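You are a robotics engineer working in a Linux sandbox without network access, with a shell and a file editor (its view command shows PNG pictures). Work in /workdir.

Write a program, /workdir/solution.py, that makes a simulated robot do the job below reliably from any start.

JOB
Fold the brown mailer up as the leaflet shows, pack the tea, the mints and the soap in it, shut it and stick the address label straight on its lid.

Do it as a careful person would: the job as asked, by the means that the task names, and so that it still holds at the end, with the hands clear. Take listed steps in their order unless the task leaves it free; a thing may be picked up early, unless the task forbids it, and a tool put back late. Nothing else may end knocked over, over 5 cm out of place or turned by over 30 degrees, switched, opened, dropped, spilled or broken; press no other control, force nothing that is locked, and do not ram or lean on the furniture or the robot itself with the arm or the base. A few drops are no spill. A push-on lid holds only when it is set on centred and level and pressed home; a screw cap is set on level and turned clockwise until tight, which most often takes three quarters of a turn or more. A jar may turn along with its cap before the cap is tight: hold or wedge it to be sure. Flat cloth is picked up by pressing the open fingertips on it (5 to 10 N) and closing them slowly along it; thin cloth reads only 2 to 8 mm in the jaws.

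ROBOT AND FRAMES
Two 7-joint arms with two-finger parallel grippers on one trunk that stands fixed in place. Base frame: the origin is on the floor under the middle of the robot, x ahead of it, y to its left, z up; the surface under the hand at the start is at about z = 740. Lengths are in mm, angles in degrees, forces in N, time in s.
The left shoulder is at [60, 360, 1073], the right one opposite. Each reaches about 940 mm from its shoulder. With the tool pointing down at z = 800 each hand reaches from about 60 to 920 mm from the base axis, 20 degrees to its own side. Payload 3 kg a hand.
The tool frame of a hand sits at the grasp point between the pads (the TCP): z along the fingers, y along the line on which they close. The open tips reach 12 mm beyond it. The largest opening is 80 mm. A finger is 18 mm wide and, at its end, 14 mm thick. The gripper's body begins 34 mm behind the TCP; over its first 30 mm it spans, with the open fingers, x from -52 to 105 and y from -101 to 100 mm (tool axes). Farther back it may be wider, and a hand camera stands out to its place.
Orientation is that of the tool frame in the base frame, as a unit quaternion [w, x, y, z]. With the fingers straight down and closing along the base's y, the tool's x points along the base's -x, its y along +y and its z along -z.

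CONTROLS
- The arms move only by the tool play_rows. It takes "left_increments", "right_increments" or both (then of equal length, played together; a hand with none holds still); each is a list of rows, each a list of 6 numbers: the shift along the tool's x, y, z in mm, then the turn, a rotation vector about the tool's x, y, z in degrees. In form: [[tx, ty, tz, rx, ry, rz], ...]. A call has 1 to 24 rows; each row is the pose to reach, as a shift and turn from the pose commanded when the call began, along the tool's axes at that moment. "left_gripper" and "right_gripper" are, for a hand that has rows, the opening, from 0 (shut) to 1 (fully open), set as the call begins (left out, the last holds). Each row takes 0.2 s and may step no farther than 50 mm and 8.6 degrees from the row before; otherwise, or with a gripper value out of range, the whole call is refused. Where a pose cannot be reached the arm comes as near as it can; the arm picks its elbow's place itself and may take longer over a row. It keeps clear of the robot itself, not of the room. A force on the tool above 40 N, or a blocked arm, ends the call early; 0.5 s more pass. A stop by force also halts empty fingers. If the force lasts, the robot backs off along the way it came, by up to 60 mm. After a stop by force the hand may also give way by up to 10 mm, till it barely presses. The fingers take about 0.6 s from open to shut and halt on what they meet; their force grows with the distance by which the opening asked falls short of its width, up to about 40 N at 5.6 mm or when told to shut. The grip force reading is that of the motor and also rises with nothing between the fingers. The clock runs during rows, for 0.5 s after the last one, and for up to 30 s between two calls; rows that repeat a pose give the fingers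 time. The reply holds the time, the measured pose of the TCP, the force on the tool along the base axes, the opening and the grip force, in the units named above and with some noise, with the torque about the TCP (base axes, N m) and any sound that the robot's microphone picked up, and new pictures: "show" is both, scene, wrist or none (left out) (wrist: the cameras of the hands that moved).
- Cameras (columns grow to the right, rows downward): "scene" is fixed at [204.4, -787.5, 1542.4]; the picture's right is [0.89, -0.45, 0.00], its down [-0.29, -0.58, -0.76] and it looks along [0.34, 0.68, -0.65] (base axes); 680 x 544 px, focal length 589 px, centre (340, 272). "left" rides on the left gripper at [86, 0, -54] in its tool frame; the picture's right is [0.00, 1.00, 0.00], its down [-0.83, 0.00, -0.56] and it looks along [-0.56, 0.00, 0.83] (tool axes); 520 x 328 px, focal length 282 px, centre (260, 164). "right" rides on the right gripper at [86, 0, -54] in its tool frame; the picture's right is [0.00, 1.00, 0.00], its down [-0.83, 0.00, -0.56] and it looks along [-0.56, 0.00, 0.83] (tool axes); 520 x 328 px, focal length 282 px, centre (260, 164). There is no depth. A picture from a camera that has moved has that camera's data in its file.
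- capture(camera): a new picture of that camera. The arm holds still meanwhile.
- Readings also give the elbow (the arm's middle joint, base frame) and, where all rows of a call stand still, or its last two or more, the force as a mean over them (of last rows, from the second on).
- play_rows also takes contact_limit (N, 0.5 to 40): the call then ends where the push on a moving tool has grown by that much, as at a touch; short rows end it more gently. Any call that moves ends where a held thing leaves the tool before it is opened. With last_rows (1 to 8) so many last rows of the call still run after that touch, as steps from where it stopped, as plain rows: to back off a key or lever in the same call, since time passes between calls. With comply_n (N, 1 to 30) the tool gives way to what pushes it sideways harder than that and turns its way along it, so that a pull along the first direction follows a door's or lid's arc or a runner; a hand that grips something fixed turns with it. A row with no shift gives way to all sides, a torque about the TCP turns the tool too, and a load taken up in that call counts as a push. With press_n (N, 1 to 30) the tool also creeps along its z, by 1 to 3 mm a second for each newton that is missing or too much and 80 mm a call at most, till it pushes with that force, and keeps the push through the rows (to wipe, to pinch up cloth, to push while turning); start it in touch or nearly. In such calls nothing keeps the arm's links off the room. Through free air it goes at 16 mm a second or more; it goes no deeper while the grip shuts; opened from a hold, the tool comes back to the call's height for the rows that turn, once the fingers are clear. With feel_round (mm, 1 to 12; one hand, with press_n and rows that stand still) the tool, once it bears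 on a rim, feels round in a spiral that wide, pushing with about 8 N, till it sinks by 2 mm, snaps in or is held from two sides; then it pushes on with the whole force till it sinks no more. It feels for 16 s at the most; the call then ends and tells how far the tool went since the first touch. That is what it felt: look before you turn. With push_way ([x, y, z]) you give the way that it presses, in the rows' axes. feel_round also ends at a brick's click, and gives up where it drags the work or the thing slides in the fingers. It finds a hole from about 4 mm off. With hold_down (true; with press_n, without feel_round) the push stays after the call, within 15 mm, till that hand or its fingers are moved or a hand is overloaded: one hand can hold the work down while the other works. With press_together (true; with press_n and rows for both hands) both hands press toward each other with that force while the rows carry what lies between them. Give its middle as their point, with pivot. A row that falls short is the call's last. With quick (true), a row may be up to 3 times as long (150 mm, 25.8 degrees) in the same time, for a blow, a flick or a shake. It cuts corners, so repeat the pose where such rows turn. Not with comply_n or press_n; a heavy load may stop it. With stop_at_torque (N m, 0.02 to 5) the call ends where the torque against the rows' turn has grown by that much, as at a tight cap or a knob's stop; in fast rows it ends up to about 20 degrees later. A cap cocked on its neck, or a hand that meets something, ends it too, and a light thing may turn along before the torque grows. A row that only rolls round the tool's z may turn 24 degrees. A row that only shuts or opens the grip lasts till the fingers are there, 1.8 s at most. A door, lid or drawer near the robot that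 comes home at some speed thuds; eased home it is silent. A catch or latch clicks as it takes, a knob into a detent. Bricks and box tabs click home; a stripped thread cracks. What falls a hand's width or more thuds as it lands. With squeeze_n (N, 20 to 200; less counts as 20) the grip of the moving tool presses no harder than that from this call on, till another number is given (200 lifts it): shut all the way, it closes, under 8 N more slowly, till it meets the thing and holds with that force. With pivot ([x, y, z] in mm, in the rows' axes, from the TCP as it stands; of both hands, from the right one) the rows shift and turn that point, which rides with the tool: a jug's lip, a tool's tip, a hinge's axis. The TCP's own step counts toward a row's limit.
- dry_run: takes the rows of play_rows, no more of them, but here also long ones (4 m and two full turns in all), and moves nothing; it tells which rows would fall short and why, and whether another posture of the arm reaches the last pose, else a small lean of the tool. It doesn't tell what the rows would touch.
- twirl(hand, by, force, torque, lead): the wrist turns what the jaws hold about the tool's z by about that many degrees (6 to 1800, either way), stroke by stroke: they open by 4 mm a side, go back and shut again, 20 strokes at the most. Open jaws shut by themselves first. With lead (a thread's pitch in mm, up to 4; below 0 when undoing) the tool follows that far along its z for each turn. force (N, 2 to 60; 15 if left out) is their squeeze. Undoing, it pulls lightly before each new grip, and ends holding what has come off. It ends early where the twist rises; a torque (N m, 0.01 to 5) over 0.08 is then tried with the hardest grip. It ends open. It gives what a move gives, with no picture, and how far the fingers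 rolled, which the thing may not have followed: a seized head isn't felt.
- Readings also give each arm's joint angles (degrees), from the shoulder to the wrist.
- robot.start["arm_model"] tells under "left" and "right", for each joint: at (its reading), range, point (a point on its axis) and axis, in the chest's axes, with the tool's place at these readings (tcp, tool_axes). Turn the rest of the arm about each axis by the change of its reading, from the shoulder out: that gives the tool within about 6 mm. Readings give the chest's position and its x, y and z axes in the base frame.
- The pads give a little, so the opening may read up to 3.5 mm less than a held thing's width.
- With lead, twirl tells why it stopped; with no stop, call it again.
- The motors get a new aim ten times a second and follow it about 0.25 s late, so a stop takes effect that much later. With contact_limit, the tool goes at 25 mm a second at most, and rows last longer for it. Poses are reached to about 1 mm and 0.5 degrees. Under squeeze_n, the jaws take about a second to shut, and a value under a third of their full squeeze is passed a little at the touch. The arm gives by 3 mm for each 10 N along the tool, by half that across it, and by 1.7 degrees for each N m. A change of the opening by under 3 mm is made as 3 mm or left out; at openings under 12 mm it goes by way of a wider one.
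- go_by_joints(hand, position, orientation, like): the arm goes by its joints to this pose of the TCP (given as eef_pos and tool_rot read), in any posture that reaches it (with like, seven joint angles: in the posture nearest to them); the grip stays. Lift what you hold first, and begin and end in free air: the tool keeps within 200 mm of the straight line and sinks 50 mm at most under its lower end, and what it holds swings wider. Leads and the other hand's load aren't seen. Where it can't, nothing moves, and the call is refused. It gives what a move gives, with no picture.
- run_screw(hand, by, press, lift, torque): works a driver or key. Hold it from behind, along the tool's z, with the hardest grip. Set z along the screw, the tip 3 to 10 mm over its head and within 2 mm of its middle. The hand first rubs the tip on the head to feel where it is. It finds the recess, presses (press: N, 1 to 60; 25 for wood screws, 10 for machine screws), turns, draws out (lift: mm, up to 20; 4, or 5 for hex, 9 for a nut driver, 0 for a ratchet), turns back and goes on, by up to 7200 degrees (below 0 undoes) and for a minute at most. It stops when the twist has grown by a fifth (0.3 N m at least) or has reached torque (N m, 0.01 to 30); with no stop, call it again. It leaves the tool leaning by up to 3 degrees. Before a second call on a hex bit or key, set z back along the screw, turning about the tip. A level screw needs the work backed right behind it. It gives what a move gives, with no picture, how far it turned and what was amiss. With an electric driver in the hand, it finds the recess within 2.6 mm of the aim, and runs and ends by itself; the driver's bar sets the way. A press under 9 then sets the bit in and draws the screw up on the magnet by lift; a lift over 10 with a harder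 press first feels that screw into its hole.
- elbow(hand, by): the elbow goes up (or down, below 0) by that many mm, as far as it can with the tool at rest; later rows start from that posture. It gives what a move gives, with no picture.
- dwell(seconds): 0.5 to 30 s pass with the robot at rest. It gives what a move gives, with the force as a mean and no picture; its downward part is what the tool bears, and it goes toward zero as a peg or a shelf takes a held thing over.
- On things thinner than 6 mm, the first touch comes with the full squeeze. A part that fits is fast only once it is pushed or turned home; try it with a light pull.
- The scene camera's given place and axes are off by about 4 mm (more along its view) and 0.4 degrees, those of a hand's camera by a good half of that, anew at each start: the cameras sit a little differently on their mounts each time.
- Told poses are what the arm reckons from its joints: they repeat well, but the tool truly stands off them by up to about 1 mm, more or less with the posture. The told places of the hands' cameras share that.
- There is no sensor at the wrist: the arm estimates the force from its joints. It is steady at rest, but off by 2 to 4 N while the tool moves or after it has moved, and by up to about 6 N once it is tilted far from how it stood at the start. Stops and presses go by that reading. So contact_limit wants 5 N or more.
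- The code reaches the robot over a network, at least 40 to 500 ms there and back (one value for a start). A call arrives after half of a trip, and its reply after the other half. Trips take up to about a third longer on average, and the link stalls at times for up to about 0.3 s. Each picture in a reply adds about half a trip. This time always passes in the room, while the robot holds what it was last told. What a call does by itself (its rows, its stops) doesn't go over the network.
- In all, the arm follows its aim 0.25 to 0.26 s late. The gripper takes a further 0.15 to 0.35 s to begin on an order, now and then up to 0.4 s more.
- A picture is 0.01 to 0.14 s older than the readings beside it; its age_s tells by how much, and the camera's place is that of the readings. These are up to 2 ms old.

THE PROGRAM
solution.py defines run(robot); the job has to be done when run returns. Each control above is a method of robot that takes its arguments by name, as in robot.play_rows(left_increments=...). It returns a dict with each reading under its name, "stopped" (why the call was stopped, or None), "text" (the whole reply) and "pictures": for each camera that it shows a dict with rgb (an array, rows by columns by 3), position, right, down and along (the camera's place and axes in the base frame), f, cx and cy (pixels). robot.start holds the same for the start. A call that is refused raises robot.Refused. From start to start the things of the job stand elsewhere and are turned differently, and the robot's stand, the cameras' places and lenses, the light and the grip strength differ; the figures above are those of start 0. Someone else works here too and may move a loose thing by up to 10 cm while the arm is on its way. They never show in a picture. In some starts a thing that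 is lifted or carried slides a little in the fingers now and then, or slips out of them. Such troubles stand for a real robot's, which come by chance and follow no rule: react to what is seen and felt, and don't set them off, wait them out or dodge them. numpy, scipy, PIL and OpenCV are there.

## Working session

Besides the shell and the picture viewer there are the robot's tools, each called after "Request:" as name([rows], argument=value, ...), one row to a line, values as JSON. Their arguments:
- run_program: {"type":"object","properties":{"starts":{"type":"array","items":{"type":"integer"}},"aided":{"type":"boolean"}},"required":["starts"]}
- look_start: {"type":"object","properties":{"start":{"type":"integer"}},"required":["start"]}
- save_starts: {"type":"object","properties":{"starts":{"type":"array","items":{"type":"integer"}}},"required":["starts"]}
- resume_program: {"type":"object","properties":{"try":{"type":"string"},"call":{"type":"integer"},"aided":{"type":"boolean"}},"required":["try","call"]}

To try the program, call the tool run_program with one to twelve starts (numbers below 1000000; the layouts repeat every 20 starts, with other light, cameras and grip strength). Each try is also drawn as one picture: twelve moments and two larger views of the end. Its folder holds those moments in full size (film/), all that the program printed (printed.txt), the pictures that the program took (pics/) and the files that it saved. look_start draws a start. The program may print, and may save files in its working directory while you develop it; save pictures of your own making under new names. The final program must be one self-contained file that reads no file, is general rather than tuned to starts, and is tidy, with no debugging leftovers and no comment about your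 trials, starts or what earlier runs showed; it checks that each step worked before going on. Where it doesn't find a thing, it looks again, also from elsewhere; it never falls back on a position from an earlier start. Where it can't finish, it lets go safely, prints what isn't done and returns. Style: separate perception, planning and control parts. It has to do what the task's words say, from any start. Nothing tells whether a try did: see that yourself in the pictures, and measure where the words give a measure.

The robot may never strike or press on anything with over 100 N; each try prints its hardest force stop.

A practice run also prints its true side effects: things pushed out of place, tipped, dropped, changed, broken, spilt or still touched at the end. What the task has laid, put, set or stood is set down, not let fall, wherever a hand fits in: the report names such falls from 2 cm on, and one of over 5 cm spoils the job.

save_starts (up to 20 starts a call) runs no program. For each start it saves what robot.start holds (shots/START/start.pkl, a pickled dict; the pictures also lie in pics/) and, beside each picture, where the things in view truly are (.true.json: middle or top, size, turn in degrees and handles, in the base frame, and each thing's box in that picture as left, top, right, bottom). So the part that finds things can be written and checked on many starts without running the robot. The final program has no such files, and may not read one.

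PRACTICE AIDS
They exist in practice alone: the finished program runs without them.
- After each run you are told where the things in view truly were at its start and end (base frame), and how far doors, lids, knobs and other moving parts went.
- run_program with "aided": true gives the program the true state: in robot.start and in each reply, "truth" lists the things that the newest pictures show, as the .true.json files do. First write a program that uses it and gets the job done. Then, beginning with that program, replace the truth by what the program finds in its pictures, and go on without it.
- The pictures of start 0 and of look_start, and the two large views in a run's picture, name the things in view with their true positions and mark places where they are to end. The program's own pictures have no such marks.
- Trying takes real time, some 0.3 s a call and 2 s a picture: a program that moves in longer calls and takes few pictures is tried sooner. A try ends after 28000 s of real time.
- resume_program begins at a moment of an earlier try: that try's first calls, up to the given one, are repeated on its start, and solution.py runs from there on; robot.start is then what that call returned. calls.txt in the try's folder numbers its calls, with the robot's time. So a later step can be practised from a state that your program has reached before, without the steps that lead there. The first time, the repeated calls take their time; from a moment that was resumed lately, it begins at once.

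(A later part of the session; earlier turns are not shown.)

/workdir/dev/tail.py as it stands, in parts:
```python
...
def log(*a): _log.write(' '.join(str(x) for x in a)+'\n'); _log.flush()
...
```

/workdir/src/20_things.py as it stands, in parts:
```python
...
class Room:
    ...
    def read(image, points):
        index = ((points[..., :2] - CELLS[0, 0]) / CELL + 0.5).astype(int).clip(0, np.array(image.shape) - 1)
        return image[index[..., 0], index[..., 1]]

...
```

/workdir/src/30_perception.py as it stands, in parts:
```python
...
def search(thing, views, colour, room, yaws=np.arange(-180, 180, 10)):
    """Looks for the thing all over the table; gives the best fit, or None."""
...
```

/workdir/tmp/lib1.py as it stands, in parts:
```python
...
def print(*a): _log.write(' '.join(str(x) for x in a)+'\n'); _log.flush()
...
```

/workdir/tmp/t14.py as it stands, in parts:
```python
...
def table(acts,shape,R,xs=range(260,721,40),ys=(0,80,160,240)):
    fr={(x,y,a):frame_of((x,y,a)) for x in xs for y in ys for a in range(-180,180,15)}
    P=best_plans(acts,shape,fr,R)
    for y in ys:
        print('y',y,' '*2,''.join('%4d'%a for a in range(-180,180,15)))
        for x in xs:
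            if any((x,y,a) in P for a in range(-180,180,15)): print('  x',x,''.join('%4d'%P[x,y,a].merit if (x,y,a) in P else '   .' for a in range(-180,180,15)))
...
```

```bash
cd /workdir && cat > pm <<'E'
#!/bin/bash
# pm RUN FROM TO [width]: moves without joints and the other hand's force
awk -v a=$2 -v b=$3 '$1>=a && $1<=b' /workdir/runs/$1*/moves.txt | sed -E 's/, /,/g; s/play //; s/rows=/n/; s/ q=\[[^]]*\]//; s/ oF=\[[^]]*\]//' | cut -c1-${4:-170}; echo
E
chmod +x pm; grep -h "square" runs/073_start{22,28,30,34}/log.txt | cut -c1-150; ./pm 073_start37 180 212
```

```text
  #232 square 0.91 0.6 79.5 [ 337.3  195.1 -109.8] back err [ 0.6  0.  -1. ] yaw 0.2 fw=87/86.1 bw=80/80.1
  #243 square 0.94 1.1 90.6 [ 336.4  195.7 -109.9] back err [-0.2 -0.5 -0. ] yaw 0.1 fw=88/92.2 bw=91/90.5 row=1/?
  #246 square 0.94 1.0 87.5 [ 336.5  195.8 -109.9] back err [-0.2 -0.2 -0.1] yaw 0.1 fw=88/92.2 bw=88/87.5 row=1/?
  #205 square 0.80 0.6 83.6 [ 369.6  160.4 -109.5] back err [-1.9  1.2 -0.4] yaw -0.5 fw=84/85.7 bw=84/81.1
  #217 square 0.92 0.9 87.2 [ 374.   158.2 -109.5] back err [-0.8  0.7 -0.1] yaw -0.5 fw=88/92.2 bw=87/87.3 row=2/?
  #222 square 0.99 0.6 85.1 [ 343.2  136.3 -110.3] back err [-2.1 -1.2 -0.2] yaw 0.7 fw=83/80.2 bw=85/86.8
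  #234 square 1.00 1.0 91.4 [ 343.   138.9 -110.6] back err [-0.1 -0.2 -0. ] yaw 0.4 fw=88/87.7 bw=91/91.1 row=1/?
  #237 square 0.97 1.0 87.4 [ 343.4  138.8 -110.6] back err [-0.7  0.2 -0.1] yaw 0.4 fw=88/91.2 bw=87/87.4 row=1/?
  #222 square 0.75 0.6 75.1 [385.3 155.6 -99.6] back err [ 1.4 -1.1 -2.1] yaw 0.4 fw=85/84.7 bw=75/76.2
  #236 square 0.98 1.0 90.7 [ 385.1  158.  -100.4] back err [ 0.4 -0.2 -0. ] yaw -0.4 fw=88/87.2 bw=91/91.0 row=0/?
  #239 square 0.87 1.0 88.1 [ 385.1  158.3 -100.4] back err [ 0.5  0.5 -0. ] yaw -0.4 fw=88/89.6 bw=88/88.2 row=0/?
180 r n2 p=[446.4,-20.9,888.9] F=[1.2,0.3,0.6] w=30.5 g=0.0 | 
181 r n5 p=[445.9,-20.9,882.4] F=[0.3,-0.9,2.7] w=30.5 g=0.1 | 
182 l n4 p=[462.1,98.9,814.1] F=[2.0,3.1,0.1] w=24.0 g=0.0 | 
183 r n6 p=[448.5,-20.8,880.9] F=[1.0,-0.1,26.1] w=30.0 g=0.0 | mailer@421,-1,803,-90 bw=89.7 fw=92.2
184 l n6 p=[520.7,168.9,921.4] F=[0.4,1.3,-2.4] w=24.0 g=0.0 | 
185 go_b l n0 p=[494.9,228.2,959.3] F=[1.5,-0.2,-0.1] w=24.0 g=0.1 | 
186 go_b l n0 p=[394.2,249.1,938.0] F=[-1.1,0.2,-1.3] w=24.0 g=0.0 | 
189 r n4 p=[444.9,-20.9,881.1] F=[0.0,-0.4,22.8] w=30.0 g=0.1 | mailer@419,-1,803,-90 bw=88.0
192 l n3 p=[396.1,248.9,848.5] F=[-0.5,0.7,0.5] w=45.0 g=0.0 | 
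193 l n24 p=[547.1,140.6,821.2] F=[2.8,2.1,1.0] w=44.8 g=0.0 | bw=88.4 low=87.5 lwt=5.3 liw=4.7
194 l n18 p=[472.3,81.9,807.4] F=[3.7,0.0,-0.9] w=45.0 g=0.6 | bw=88.0 fw=91.3 low=89.9 lwt=69.2 liw=60.5
195 l n2 p=[472.6,86.2,807.5] F=[2.5,-0.9,0.7] w=45.2 g=0.8 | low=87.3 lwt=72.1 liw=61.3
196 l n4 p=[473.4,89.5,807.3] F=[2.1,1.0,-0.9] w=33.5 g=0.8 | lfe=90.1 low=87.6 lwt=82.3 liw=58.8
197 l n4 p=[473.1,86.9,807.6] F=[3.4,3.3,-0.5] w=33.0 g=1.0 | low=90.2 lwt=81.9 liw=57.1
198 l n2 p=[471.9,91.7,807.4] F=[1.6,-0.9,-1.4] w=33.2 g=0.9 | bw=88.3 lfe=89.5 low=88.3 lwt=86.5 liw=61.1
199 l n4 p=[472.4,92.3,807.5] F=[3.5,3.2,0.6] w=23.2 g=3.2 | lfe=90.0 low=90.4 lwt=90.5 liw=65.4
200 l n2 p=[472.1,94.6,807.3] F=[3.6,-1.3,-0.9] w=20.5 g=6.8 | low=89.4 lwt=95.0 liw=66.9
201 l n4 p=[472.3,94.1,807.2] F=[3.5,-1.5,1.3] w=19.2 g=18.2 | low=90.4 lwt=89.3 liw=73.4
202 l n3 p=[473.1,96.5,807.5] F=[1.9,-4.4,0.8] w=15.8 g=21.5 | lfe=89.5 low=89.5 lwt=81.1 liw=86.5
203 l n3 p=[473.2,97.3,807.5] F=[2.4,-1.5,-1.1] w=13.0 g=19.3 | lwt=74.8 liw=96.1
204 l n3 p=[473.5,98.9,807.3] F=[3.8,-0.1,1.9] w=11.0 g=14.9 | lwt=71.3 liw=103.0
205 l n3 p=[473.5,99.3,807.3] F=[3.6,-0.6,0.6] w=11.0 g=15.4 | lbe=89.5 lwt=69.0 liw=106.3
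206 l n3 p=[473.2,99.4,807.6] F=[3.1,-0.9,-1.7] w=12.0 g=16.8 | lwt=66.5
207 l n3 p=[473.3,99.7,807.6] F=[3.2,-1.9,-2.3] w=13.2 g=19.3 | lwt=62.6 liw=107.7
208 l n2 p=[473.0,99.3,807.5] F=[3.0,-1.4,-1.7] w=11.5 g=16.1 | low=89.8 lwt=67.7 liw=108.8
209 l n2 p=[472.9,99.2,807.5] F=[2.8,0.0,0.8] w=10.5 g=14.1 | lwt=69.4
210 l n2 p=[472.8,99.1,807.5] F=[3.1,-0.1,-1.3] w=9.5 g=20.7 | 
211 l n2 p=[473.1,99.1,807.4] F=[2.1,3.7,1.0] w=9.5 g=21.4 | liw=109.7
212 l n2 p=[472.8,99.2,807.5] F=[3.9,4.5,-0.6] w=9.8 g=20.9 | lwt=69.0 liw=111.0
```

```bash
cd /workdir && ./pm 073_start37 213 229 | sed -E 's/ p=\[[^]]*\]//'; n=$(grep square runs/072_start37/log.txt | sed -E 's/.*#([0-9]+).*/\1/'); ./pm 072_start37 $((n+10)) $((n+34)) | sed -E 's/ p=\[[^]]*\]//'; grep -c click runs/07[23]*/log.txt | tr '\n' ' '
```

```text
213 l n2 F=[4.3,1.5,-1.1] w=10.8 g=21.2 | 
214 l n2 F=[3.5,3.6,-0.8] w=11.8 g=21.0 | 
215 l n2 F=[5.3,1.9,-1.2] w=13.0 g=20.8 | bw=88.0
216 l n2 F=[5.8,1.5,-0.5] w=14.5 g=20.5 | 
217 l n2 F=[6.9,2.4,0.5] w=16.0 g=20.9 | 
218 l n5 F=[1.4,4.8,-0.2] w=18.2 g=3.1 | bw=88.4 lwt=69.6 liw=98.6
219 l n4 F=[2.3,10.1,0.6] w=10.2 g=19.4 | low=90.2 lwt=67.4 liw=112.5
220 l n3 F=[2.8,-1.1,-0.6] w=9.2 g=17.1 | lfe=89.9 lbe=90.0 lwt=63.3 liw=116.5
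221 l n2 F=[2.9,-0.4,-0.7] w=10.5 g=19.1 | lwt=65.0 liw=114.9
222 l n2 F=[4.3,-2.8,-0.4] w=11.5 g=20.6 | bw=88.0 lwt=65.3 liw=114.5
223 l n2 F=[5.8,-1.2,-1.0] w=12.8 g=21.0 | bw=87.7 lwt=65.7 liw=114.2
224 l n2 F=[7.0,-2.2,0.0] w=14.0 g=21.0 | lwt=66.0 liw=113.9
225 l n2 F=[7.0,-2.0,-0.7] w=15.5 g=20.8 | lwt=66.4 liw=113.6
226 l n5 F=[0.6,2.3,-0.8] w=19.0 g=0.4 | bw=88.3 lfe=89.5 lbe=89.6 low=89.2 lwt=67.1 liw=100.7
227 l n4 F=[-0.3,8.4,0.5] w=10.2 g=20.4 | lfe=89.9 lbe=89.9 low=90.4 lwt=65.5 liw=114.4
228 l n3 F=[1.6,0.2,-0.3] w=9.2 g=19.0 | lwt=61.3 liw=118.3
229 l n2 F=[1.6,-1.0,-1.2] w=10.2 g=20.6 | lwt=64.5 liw=115.3

runs/072_start22/log.txt:0 runs/072_start23/log.txt:0 runs/072_start27/log.txt:0 runs/072_start28/log.txt:2 runs/072_start30/log.txt:0 runs/072_start34/log.txt:0 runs/072_start37/log.txt:2 runs/072_start39/log.txt:2 runs/073_start22/log.txt:2 runs/073_start23/log.txt:0 runs/073_start27/log.txt:0 runs/073_start28/log.txt:2 runs/073_start30/log.txt:2 runs/073_start34/log.txt:2 runs/073_start37/log.txt:0 runs/073_start39/log.txt:0 bash: 167
    square = [flap for flap in FLAPS if mailer.stands(flap)] + ['lid', 'tuck'] * mailer.shut: arithmetic syntax error in expression (error token is "square = [flap for flap in FLAPS if mailer.stands(flap)] + ['lid', 'tuck'] * mailer.shut")
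```

```bash
cd /workdir && ./pm 072_start37 177 194 | sed -E 's/ p=\[[^]]*\]//'; cat > tmp/t23.py <<'E'
# the squeeze phases: opening, grip, rim, lining per call
import re,glob,sys
for d in sorted(sum([glob.glob('/workdir/runs/%s*'%a) for a in sys.argv[1:]],[])):
    L=open(d+'/log.txt').read(); clicks=[int(x) for x in re.findall(r'#(\d+) [^\n]*click',L)]
    st={}; on=None
    for l in open(d+'/moves.txt'):
        k=int(l.split()[0]); ch=dict(re.findall(r'(\w+)=(-?[\d.]+)',l.split('|')[-1])); old=dict(st); st.update({a:float(b) for a,b in ch.items()})
        w=float(re.search(r' w=([\d.]+)',l).group(1)); g=float(re.search(r' g=([\d.]+)',l).group(1))
        for s in 'lr':
            if not on and st.get(s+'wt',0)+st.get(s+'iw',0)>150>=old.get(s+'wt',0)+old.get(s+'iw',0) and w<35: on=s; n=0; print('\n'+d[-11:],'#%d'%k,s,'bw',st.get('bw'),'fw',st.get('fw'),end=': '); G=0
        if on:
            n+=1; G=max(G,g); print('%d+%d'%(round(st.get(on+'wt',0)),round(st.get(on+'iw',0))),end=' ')
            if k in clicks or n>17: print('CLICK' if k in clicks else '...','g',G,end=''); on=None
E
python tmp/t23.py 072 073
```

```text
177 l n3 F=[-0.7,1.9,0.4] w=45.0 g=0.0 | 
178 l n24 F=[1.6,2.7,-0.1] w=44.8 g=0.0 | low=86.2 lwt=5.4 liw=4.8
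179 l n17 F=[3.2,0.6,-1.0] w=45.2 g=1.3 | bw=88.7 fw=88.9 lbe=89.9 low=88.9 lwt=98.3 liw=28.9
180 l n2 F=[2.5,-1.2,-1.2] w=45.5 g=1.2 | lfe=90.0 lbe=89.6 liw=32.7
181 l n4 F=[2.1,3.3,1.1] w=33.5 g=3.8 | low=89.5 lwt=98.6 liw=38.7
182 l n2 F=[3.1,0.1,-0.7] w=32.2 g=0.7 | lfe=89.5 liw=46.6
183 l n1 F=[1.4,-1.8,0.3] w=32.5 g=1.5 | liw=50.3
184 l n4 F=[-0.6,2.2,-1.1] w=23.2 g=3.3 | bw=89.0 liw=58.7
185 l n2 F=[1.7,-4.5,-0.8] w=21.2 g=8.6 | low=89.1 lwt=98.2 liw=63.0
186 l n4 F=[0.2,-3.1,-0.8] w=20.2 g=19.0 | lwt=95.2 liw=67.0
187 l n3 F=[0.6,-7.7,-1.1] w=17.0 g=21.3 | bw=88.7 lwt=85.5 liw=80.7
188 l n3 F=[1.1,-3.6,-0.8] w=14.2 g=16.7 | lwt=78.9 liw=90.4
189 l n3 F=[1.1,-2.8,-0.8] w=12.5 g=13.0 | lwt=74.1 liw=97.9
190 l n3 F=[-0.1,-1.5,-0.2] w=11.5 g=20.8 | low=89.5 lwt=71.4 liw=102.7
191 l n3 F=[0.6,-2.3,-0.6] w=12.0 g=20.8 | lwt=67.8 liw=108.0
192 l n3 F=[-0.2,-2.8,-1.3] w=13.0 g=20.8 | low=89.8 lwt=62.8 liw=111.5
193 l n2 F=[-1.4,-0.2,-1.2] w=11.2 g=20.9 | lwt=68.6
194 l n2 F=[-1.2,-1.1,-1.3] w=10.2 g=20.7 | bw=89.0 lwt=72.7 liw=107.4


072_start28 #246 r bw 88.3 fw 91.1: 99+59 99+58 98+62 88+75 73+108 78+102 82+99 CLICK g 40.9
072_start28 #289 l bw 88.6 fw 91.2: 99+60 98+61 86+78 77+92 69+111 73+108 76+104 80+101 CLICK g 41.1
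072_start37 #184 l bw 89.0 fw 88.9: 99+59 98+63 95+67 86+81 79+90 74+98 71+103 68+108 63+112 69+112 73+107 76+104 79+102 80+101 CLICK g 21.3
072_start37 #219 r bw 89.8 fw 91.2: 99+51 99+58 98+62 96+66 86+79 80+89 75+96 71+103 69+111 75+105 79+102 80+101 CLICK g 21.5
072_start39 #183 r bw 88.8 fw 91.2: 99+59 99+61 85+79 69+111 74+106 79+102 80+100 CLICK g 42.4
072_start39 #213 l bw 90.1 fw 91.2: 99+57 98+62 84+81 70+110 74+106 78+102 80+100 CLICK g 42.0
073_start22 #253 r bw 87.2 fw 91.3: 89+69 89+74 75+94 70+110 74+106 79+102 80+100 CLICK g 38.2
073_start22 #293 l bw 88.8 fw 91.2: 99+52 99+61 96+65 83+82 69+111 74+106 78+102 80+100 CLICK g 38.3
073_start23 #291 r bw 87.9 fw 91.3: 75+76 74+82 71+95 71+95 66+114 61+118 62+117 63+117 64+116 64+115 65+115 62+106 62+118 60+119 61+119 61+118 62+118 62+117 ... g 20.4
073_start27 #196 l bw 90.5 fw 91.3: 67+90 67+89 62+118 60+120 61+119 61+119 61+119 61+119 61+119 52+106 57+122 57+122 60+120 60+120 60+119 60+119 60+119 53+110 ... g 24.1
073_start28 #225 r bw 87.3 fw 91.3: 87+72 87+72 89+75 70+105 67+113 71+109 75+105 80+100 CLICK g 41.2
073_start28 #270 l bw 88.0 fw 91.2: 99+60 99+61 91+71 69+111 74+106 78+102 82+98 CLICK g 41.1
073_start30 #244 r bw 87.4 fw 91.3: 84+74 88+76 70+110 67+113 71+110 75+105 79+101 80+100 CLICK g 44.1
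073_start30 #290 l bw 88.4 fw 91.2: 99+57 98+61 88+76 80+87 70+110 74+107 76+104 80+101 CLICK g 44.0
073_start34 #246 r bw 88.2 fw 90.8: 99+58 98+61 83+82 72+108 76+104 80+100 CLICK g 43.7
073_start34 #275 l bw 89.5 fw 91.2: 99+60 99+60 99+60 85+80 76+93 70+110 73+107 76+104 80+101 CLICK g 43.3
073_start37 #199 l bw 88.3 fw 91.3: 90+65 95+67 89+73 81+86 75+96 71+103 69+106 66+106 63+108 68+109 69+109 69+109 69+110 69+111 69+111 69+111 69+111 69+111 ... g 21.5
073_start37 #305 r bw 90.2 fw 91.5: 66+90 65+96 62+113 60+119 61+119 61+119 61+119 47+94 54+117 51+123 52+124 52+124 52+124 52+124 52+124 45+99 50+120 48+122 ... g 21.5
073_start39 #326 l bw 88.8 fw 91.3: 73+87 73+95 73+95 65+115 61+118 61+118 62+118 62+118 63+117 63+117 59+107 60+120 59+120 60+120 60+119 61+119 61+118 62+118 ... g 42.5
```

```bash
cd /workdir
sed -n '1,/== raise_walls/p' runs/073_start23/log.txt | grep -v "refound\|picked" | cut -c1-130 | head -32; echo; tail -22 runs/073_start28/log.txt | grep -v "not done"| cut -c1-130 | head -9; echo; grep -v "not done" runs/073_start34/log.txt | tail -22 | cut -c1-130 | head -9; echo;  grep -v "refound\|picked" runs/073_start30/log.txt | grep -B4 -A2 "stopped" | cut -c1-130; tail -17 runs/073_start30/log.txt | cut -c1-130
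```

```text
  #18 survey [326.8  74.2 -96.4] base err [-1.2  0.2  0.5] yaw 0.6 
== fold_ear #18 t=32 real=42
   #31 play_rows stopped in row 5 (left hand): the force on the tool changed by as much as was asked; the commanded pose now lies 
  #36 look [326.6  74.  -96.4] base err [-1.4  0.   0.5] yaw 0.6 
  #51 look [326.7  74.  -96.4] base err [-1.3  0.   0.5] yaw 0.6 
  slide #51 left merit 25 [326.7  74.  -96.4] -> [460.  20. -30.]
  #64 look [394.5  66.3 -79. ] base err [-1.5  0.3 -0.5] yaw -0.0 
  slide #64 left merit 25 [394.5  66.3 -79. ] -> [460.  20. -30.]
  #77 look [415.2  57.8 -68. ] base err [-0.8 -0.2 -0.5] yaw 0.0 
  slide #77 left merit 25 [415.2  57.8 -68. ] -> [460.  20. -30.]
  #88 look [425.2  44.9 -57.4] base err [-1.8 -0.1 -0.5] yaw 0.6 
  slide #88 left merit 25 [425.2  44.9 -57.4] -> [460.  20. -30.]
  #98 look [431.9  39.9 -54. ] base err [-1.1 -0.1 -0.5] yaw 0.0 
  slide #98 left merit 25 [431.9  39.9 -54. ] -> [460.  20. -30.]
  #108 look [440.8  32.6 -47.1] base err [-1.2  0.6 -0.5] yaw -0.1 
  slide #108 left merit 25 [440.8  32.6 -47.1] -> [460.  20. -30.]
  #118 look [445.5  30.7 -44.7] base err [-1.5  0.7 -0.5] yaw 0.3 
PRINT fold 4 of the ears: no place found at which the arms can do the next step
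  #120 look [445.5  30.8 -44.7] base err [-1.5  0.8 -0.5] yaw 0.3 
== fold_ear #120 t=237 real=278
  plan ('ear', 1, -1) lr [445.5  30.8 -44.7] merit 25
  #145 look [445.6  31.  -44.9] base err [-1.4  1.  -0.5] yaw 0.1 rfe=93/?
== fold_ear #145 t=288 real=343
  plan ('ear', -1, 1) rl [445.6  31.  -44.9] merit 19
  #176 look [445.1  30.6 -44.9] base err [-0.9  0.6 -0.5] yaw 0.1 lbe=94/90.6
== fold_ear #176 t=351 real=433
  plan ('ear', 1, 1) rl [445.1  30.6 -44.9] merit 18
  #207 look [444.1  31.6 -44.4] base err [-0.9  0.6  0.5] yaw -0.4 rbe=94/?
== fold_ear #207 t=415 real=524
  plan ('ear', -1, -1) lr [444.1  31.6 -44.4] merit 12
  #239 look [444.7  31.2 -44.1] base err [-1.3  0.2 -0.5] yaw -0.1 lfe=93/?
== raise_walls #239 t=481 real=610

== shut_lid #443 t=857 real=1102
  plan lid rl [ 541.2   61.1 -159.3] merit 15
  #467 look [ 538.7   67.2 -158.8] base err [0.7 1.2 0.5] yaw 0.2 l=121/? tf=78/88.6
== take_label #467 t=918 real=1186
PRINT take the label: no place found at which the arms can do the next step
  #469 look [ 538.8   66.7 -158.8] base err [0.8 0.7 0.5] yaw 0.2 
== take_label #469 t=918 real=1189
PRINT take the label: no place found at which the arms can do the next step
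  #471 look [ 538.8   66.6 -158.7] base err [0.8 0.6 0.5] yaw 0.3 

  #400 look [487.8 139.7 -71.4] base err [ 1.8 -0.3  0.5] yaw -0.4 lwt=80/88.9 liw=100/90.4
== pack_item #400 t=925 real=1128
  plan mints l [487.8 139.7 -71.4] merit 18
   refound #403 mints [ 550.4  609.6 -111.8] [550.0, 609.0, 749.0] 68.0
   #404 play_rows stopped in row 7 (left hand): the force on the tool changed by as much as was asked; the commanded pose now lies
PRINT pack the mints, soap: stopped in row 7 (left hand): the force on the tool changed by as much as was asked; the commanded pos
  #410 look [487.6 140.  -71.5] base err [ 1.6 -0.   0.5] yaw -0.5 lwt=80/88.9 liw=100/90.4
== pack_item #410 t=946 real=1143
  plan mints l [487.6 140.  -71.5] merit 18

== fold_ear #43 t=98 real=120
  plan ('ear', -1, 1) rl [344.5  65.3 -68.1] merit 12
  #68 look [344.3  65.4 -68.3] base err [-0.7  0.4  0.5] yaw -0.3 lbe=95/91.3
== fold_ear #68 t=157 real=195
   #79 play_rows stopped in row 5 (left hand): the force on the tool changed by as much as was asked; the commanded pose now lies 
  #84 look [344.5  64.4 -68.3] base err [-0.5 -0.6  0.5] yaw -0.3 
  #98 look [344.5  65.  -68.3] base err [-0.5  0.   0.5] yaw -0.3 
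   #104 play_rows stopped in row 5 (left hand): the held thing left the tool; the commanded pose is now the measured one
PRINT fold 2 of the ears: stopped in row 5 (left hand): the held thing left the tool; the commanded pose is now the measured one
  #110 look [344.4  64.4 -68.3] base err [-0.6 -0.6  0.5] yaw -0.3 
== fold_ear #110 t=244 real=276
--
== fold_wing #306 t=672 real=851
  slide #306 right merit 25 [ 240.5   78.6 -140.5] -> [280.  40. -90.]
  #317 look [282.2  39.4 -89.6] back err [ 0.7 -1.1  0. ] yaw 0.4 lwt=80/88.6 liw=100/90.8
  plan -1 rl [282.2  39.4 -89.6] merit 15
   #326 go_by_joints stopped (right hand): the force on the tool passed its limit at 64 N (the readings are from after the stop); 
PRINT fold 2 of the wings: stopped (right hand): the force on the tool passed its limit at 64 N (the readings are from after the s
  #338 look [276.   31.8 -84.1] back err [ 0.2 -1.8  0. ] yaw -0.1 lwt=80/88.8 liw=100/90.6 llw=1/0.2
== fold_wing #338 t=738 real=927
== stick_label #516 t=1146 real=1388
  plan 35 lr [518.1  -6.1 -10.9] merit 17
  #548 look [519.3  -4.5 -10.2] base err [-0.7 -1.5  0.5] yaw -0.2 
== stick_label #548 t=1204 real=1491
PRINT stick the label on: the label is lost
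  #550 look [519.2  -4.4 -10.2] base err [-0.8 -1.4  0.5] yaw -0.2 
== stick_label #550 t=1204 real=1493
PRINT stick the label on: the label is lost
  #552 look [519.3  -4.4 -10.2] base err [-0.7 -1.4  0.5] yaw -0.2 
PRINT not done: stick the label on
END #552 t=1204 real=1495
    brown mailer [520.0, -3.0, 741.0] -10.0 0 [740.0, 743.0]
    inside -10.0
    address label [539.0, -7.0, 806.0] 170.0 2 [804.0, 808.0]
    tea [469.0, -2.0, 753.0] -102.0 0 [743.0, 764.0]
    mints [570.0, -23.0, 752.0] 80.0 0 [743.0, 761.0]
    soap [521.0, -16.0, 753.0] -100.0 0 [743.0, 764.0]
```

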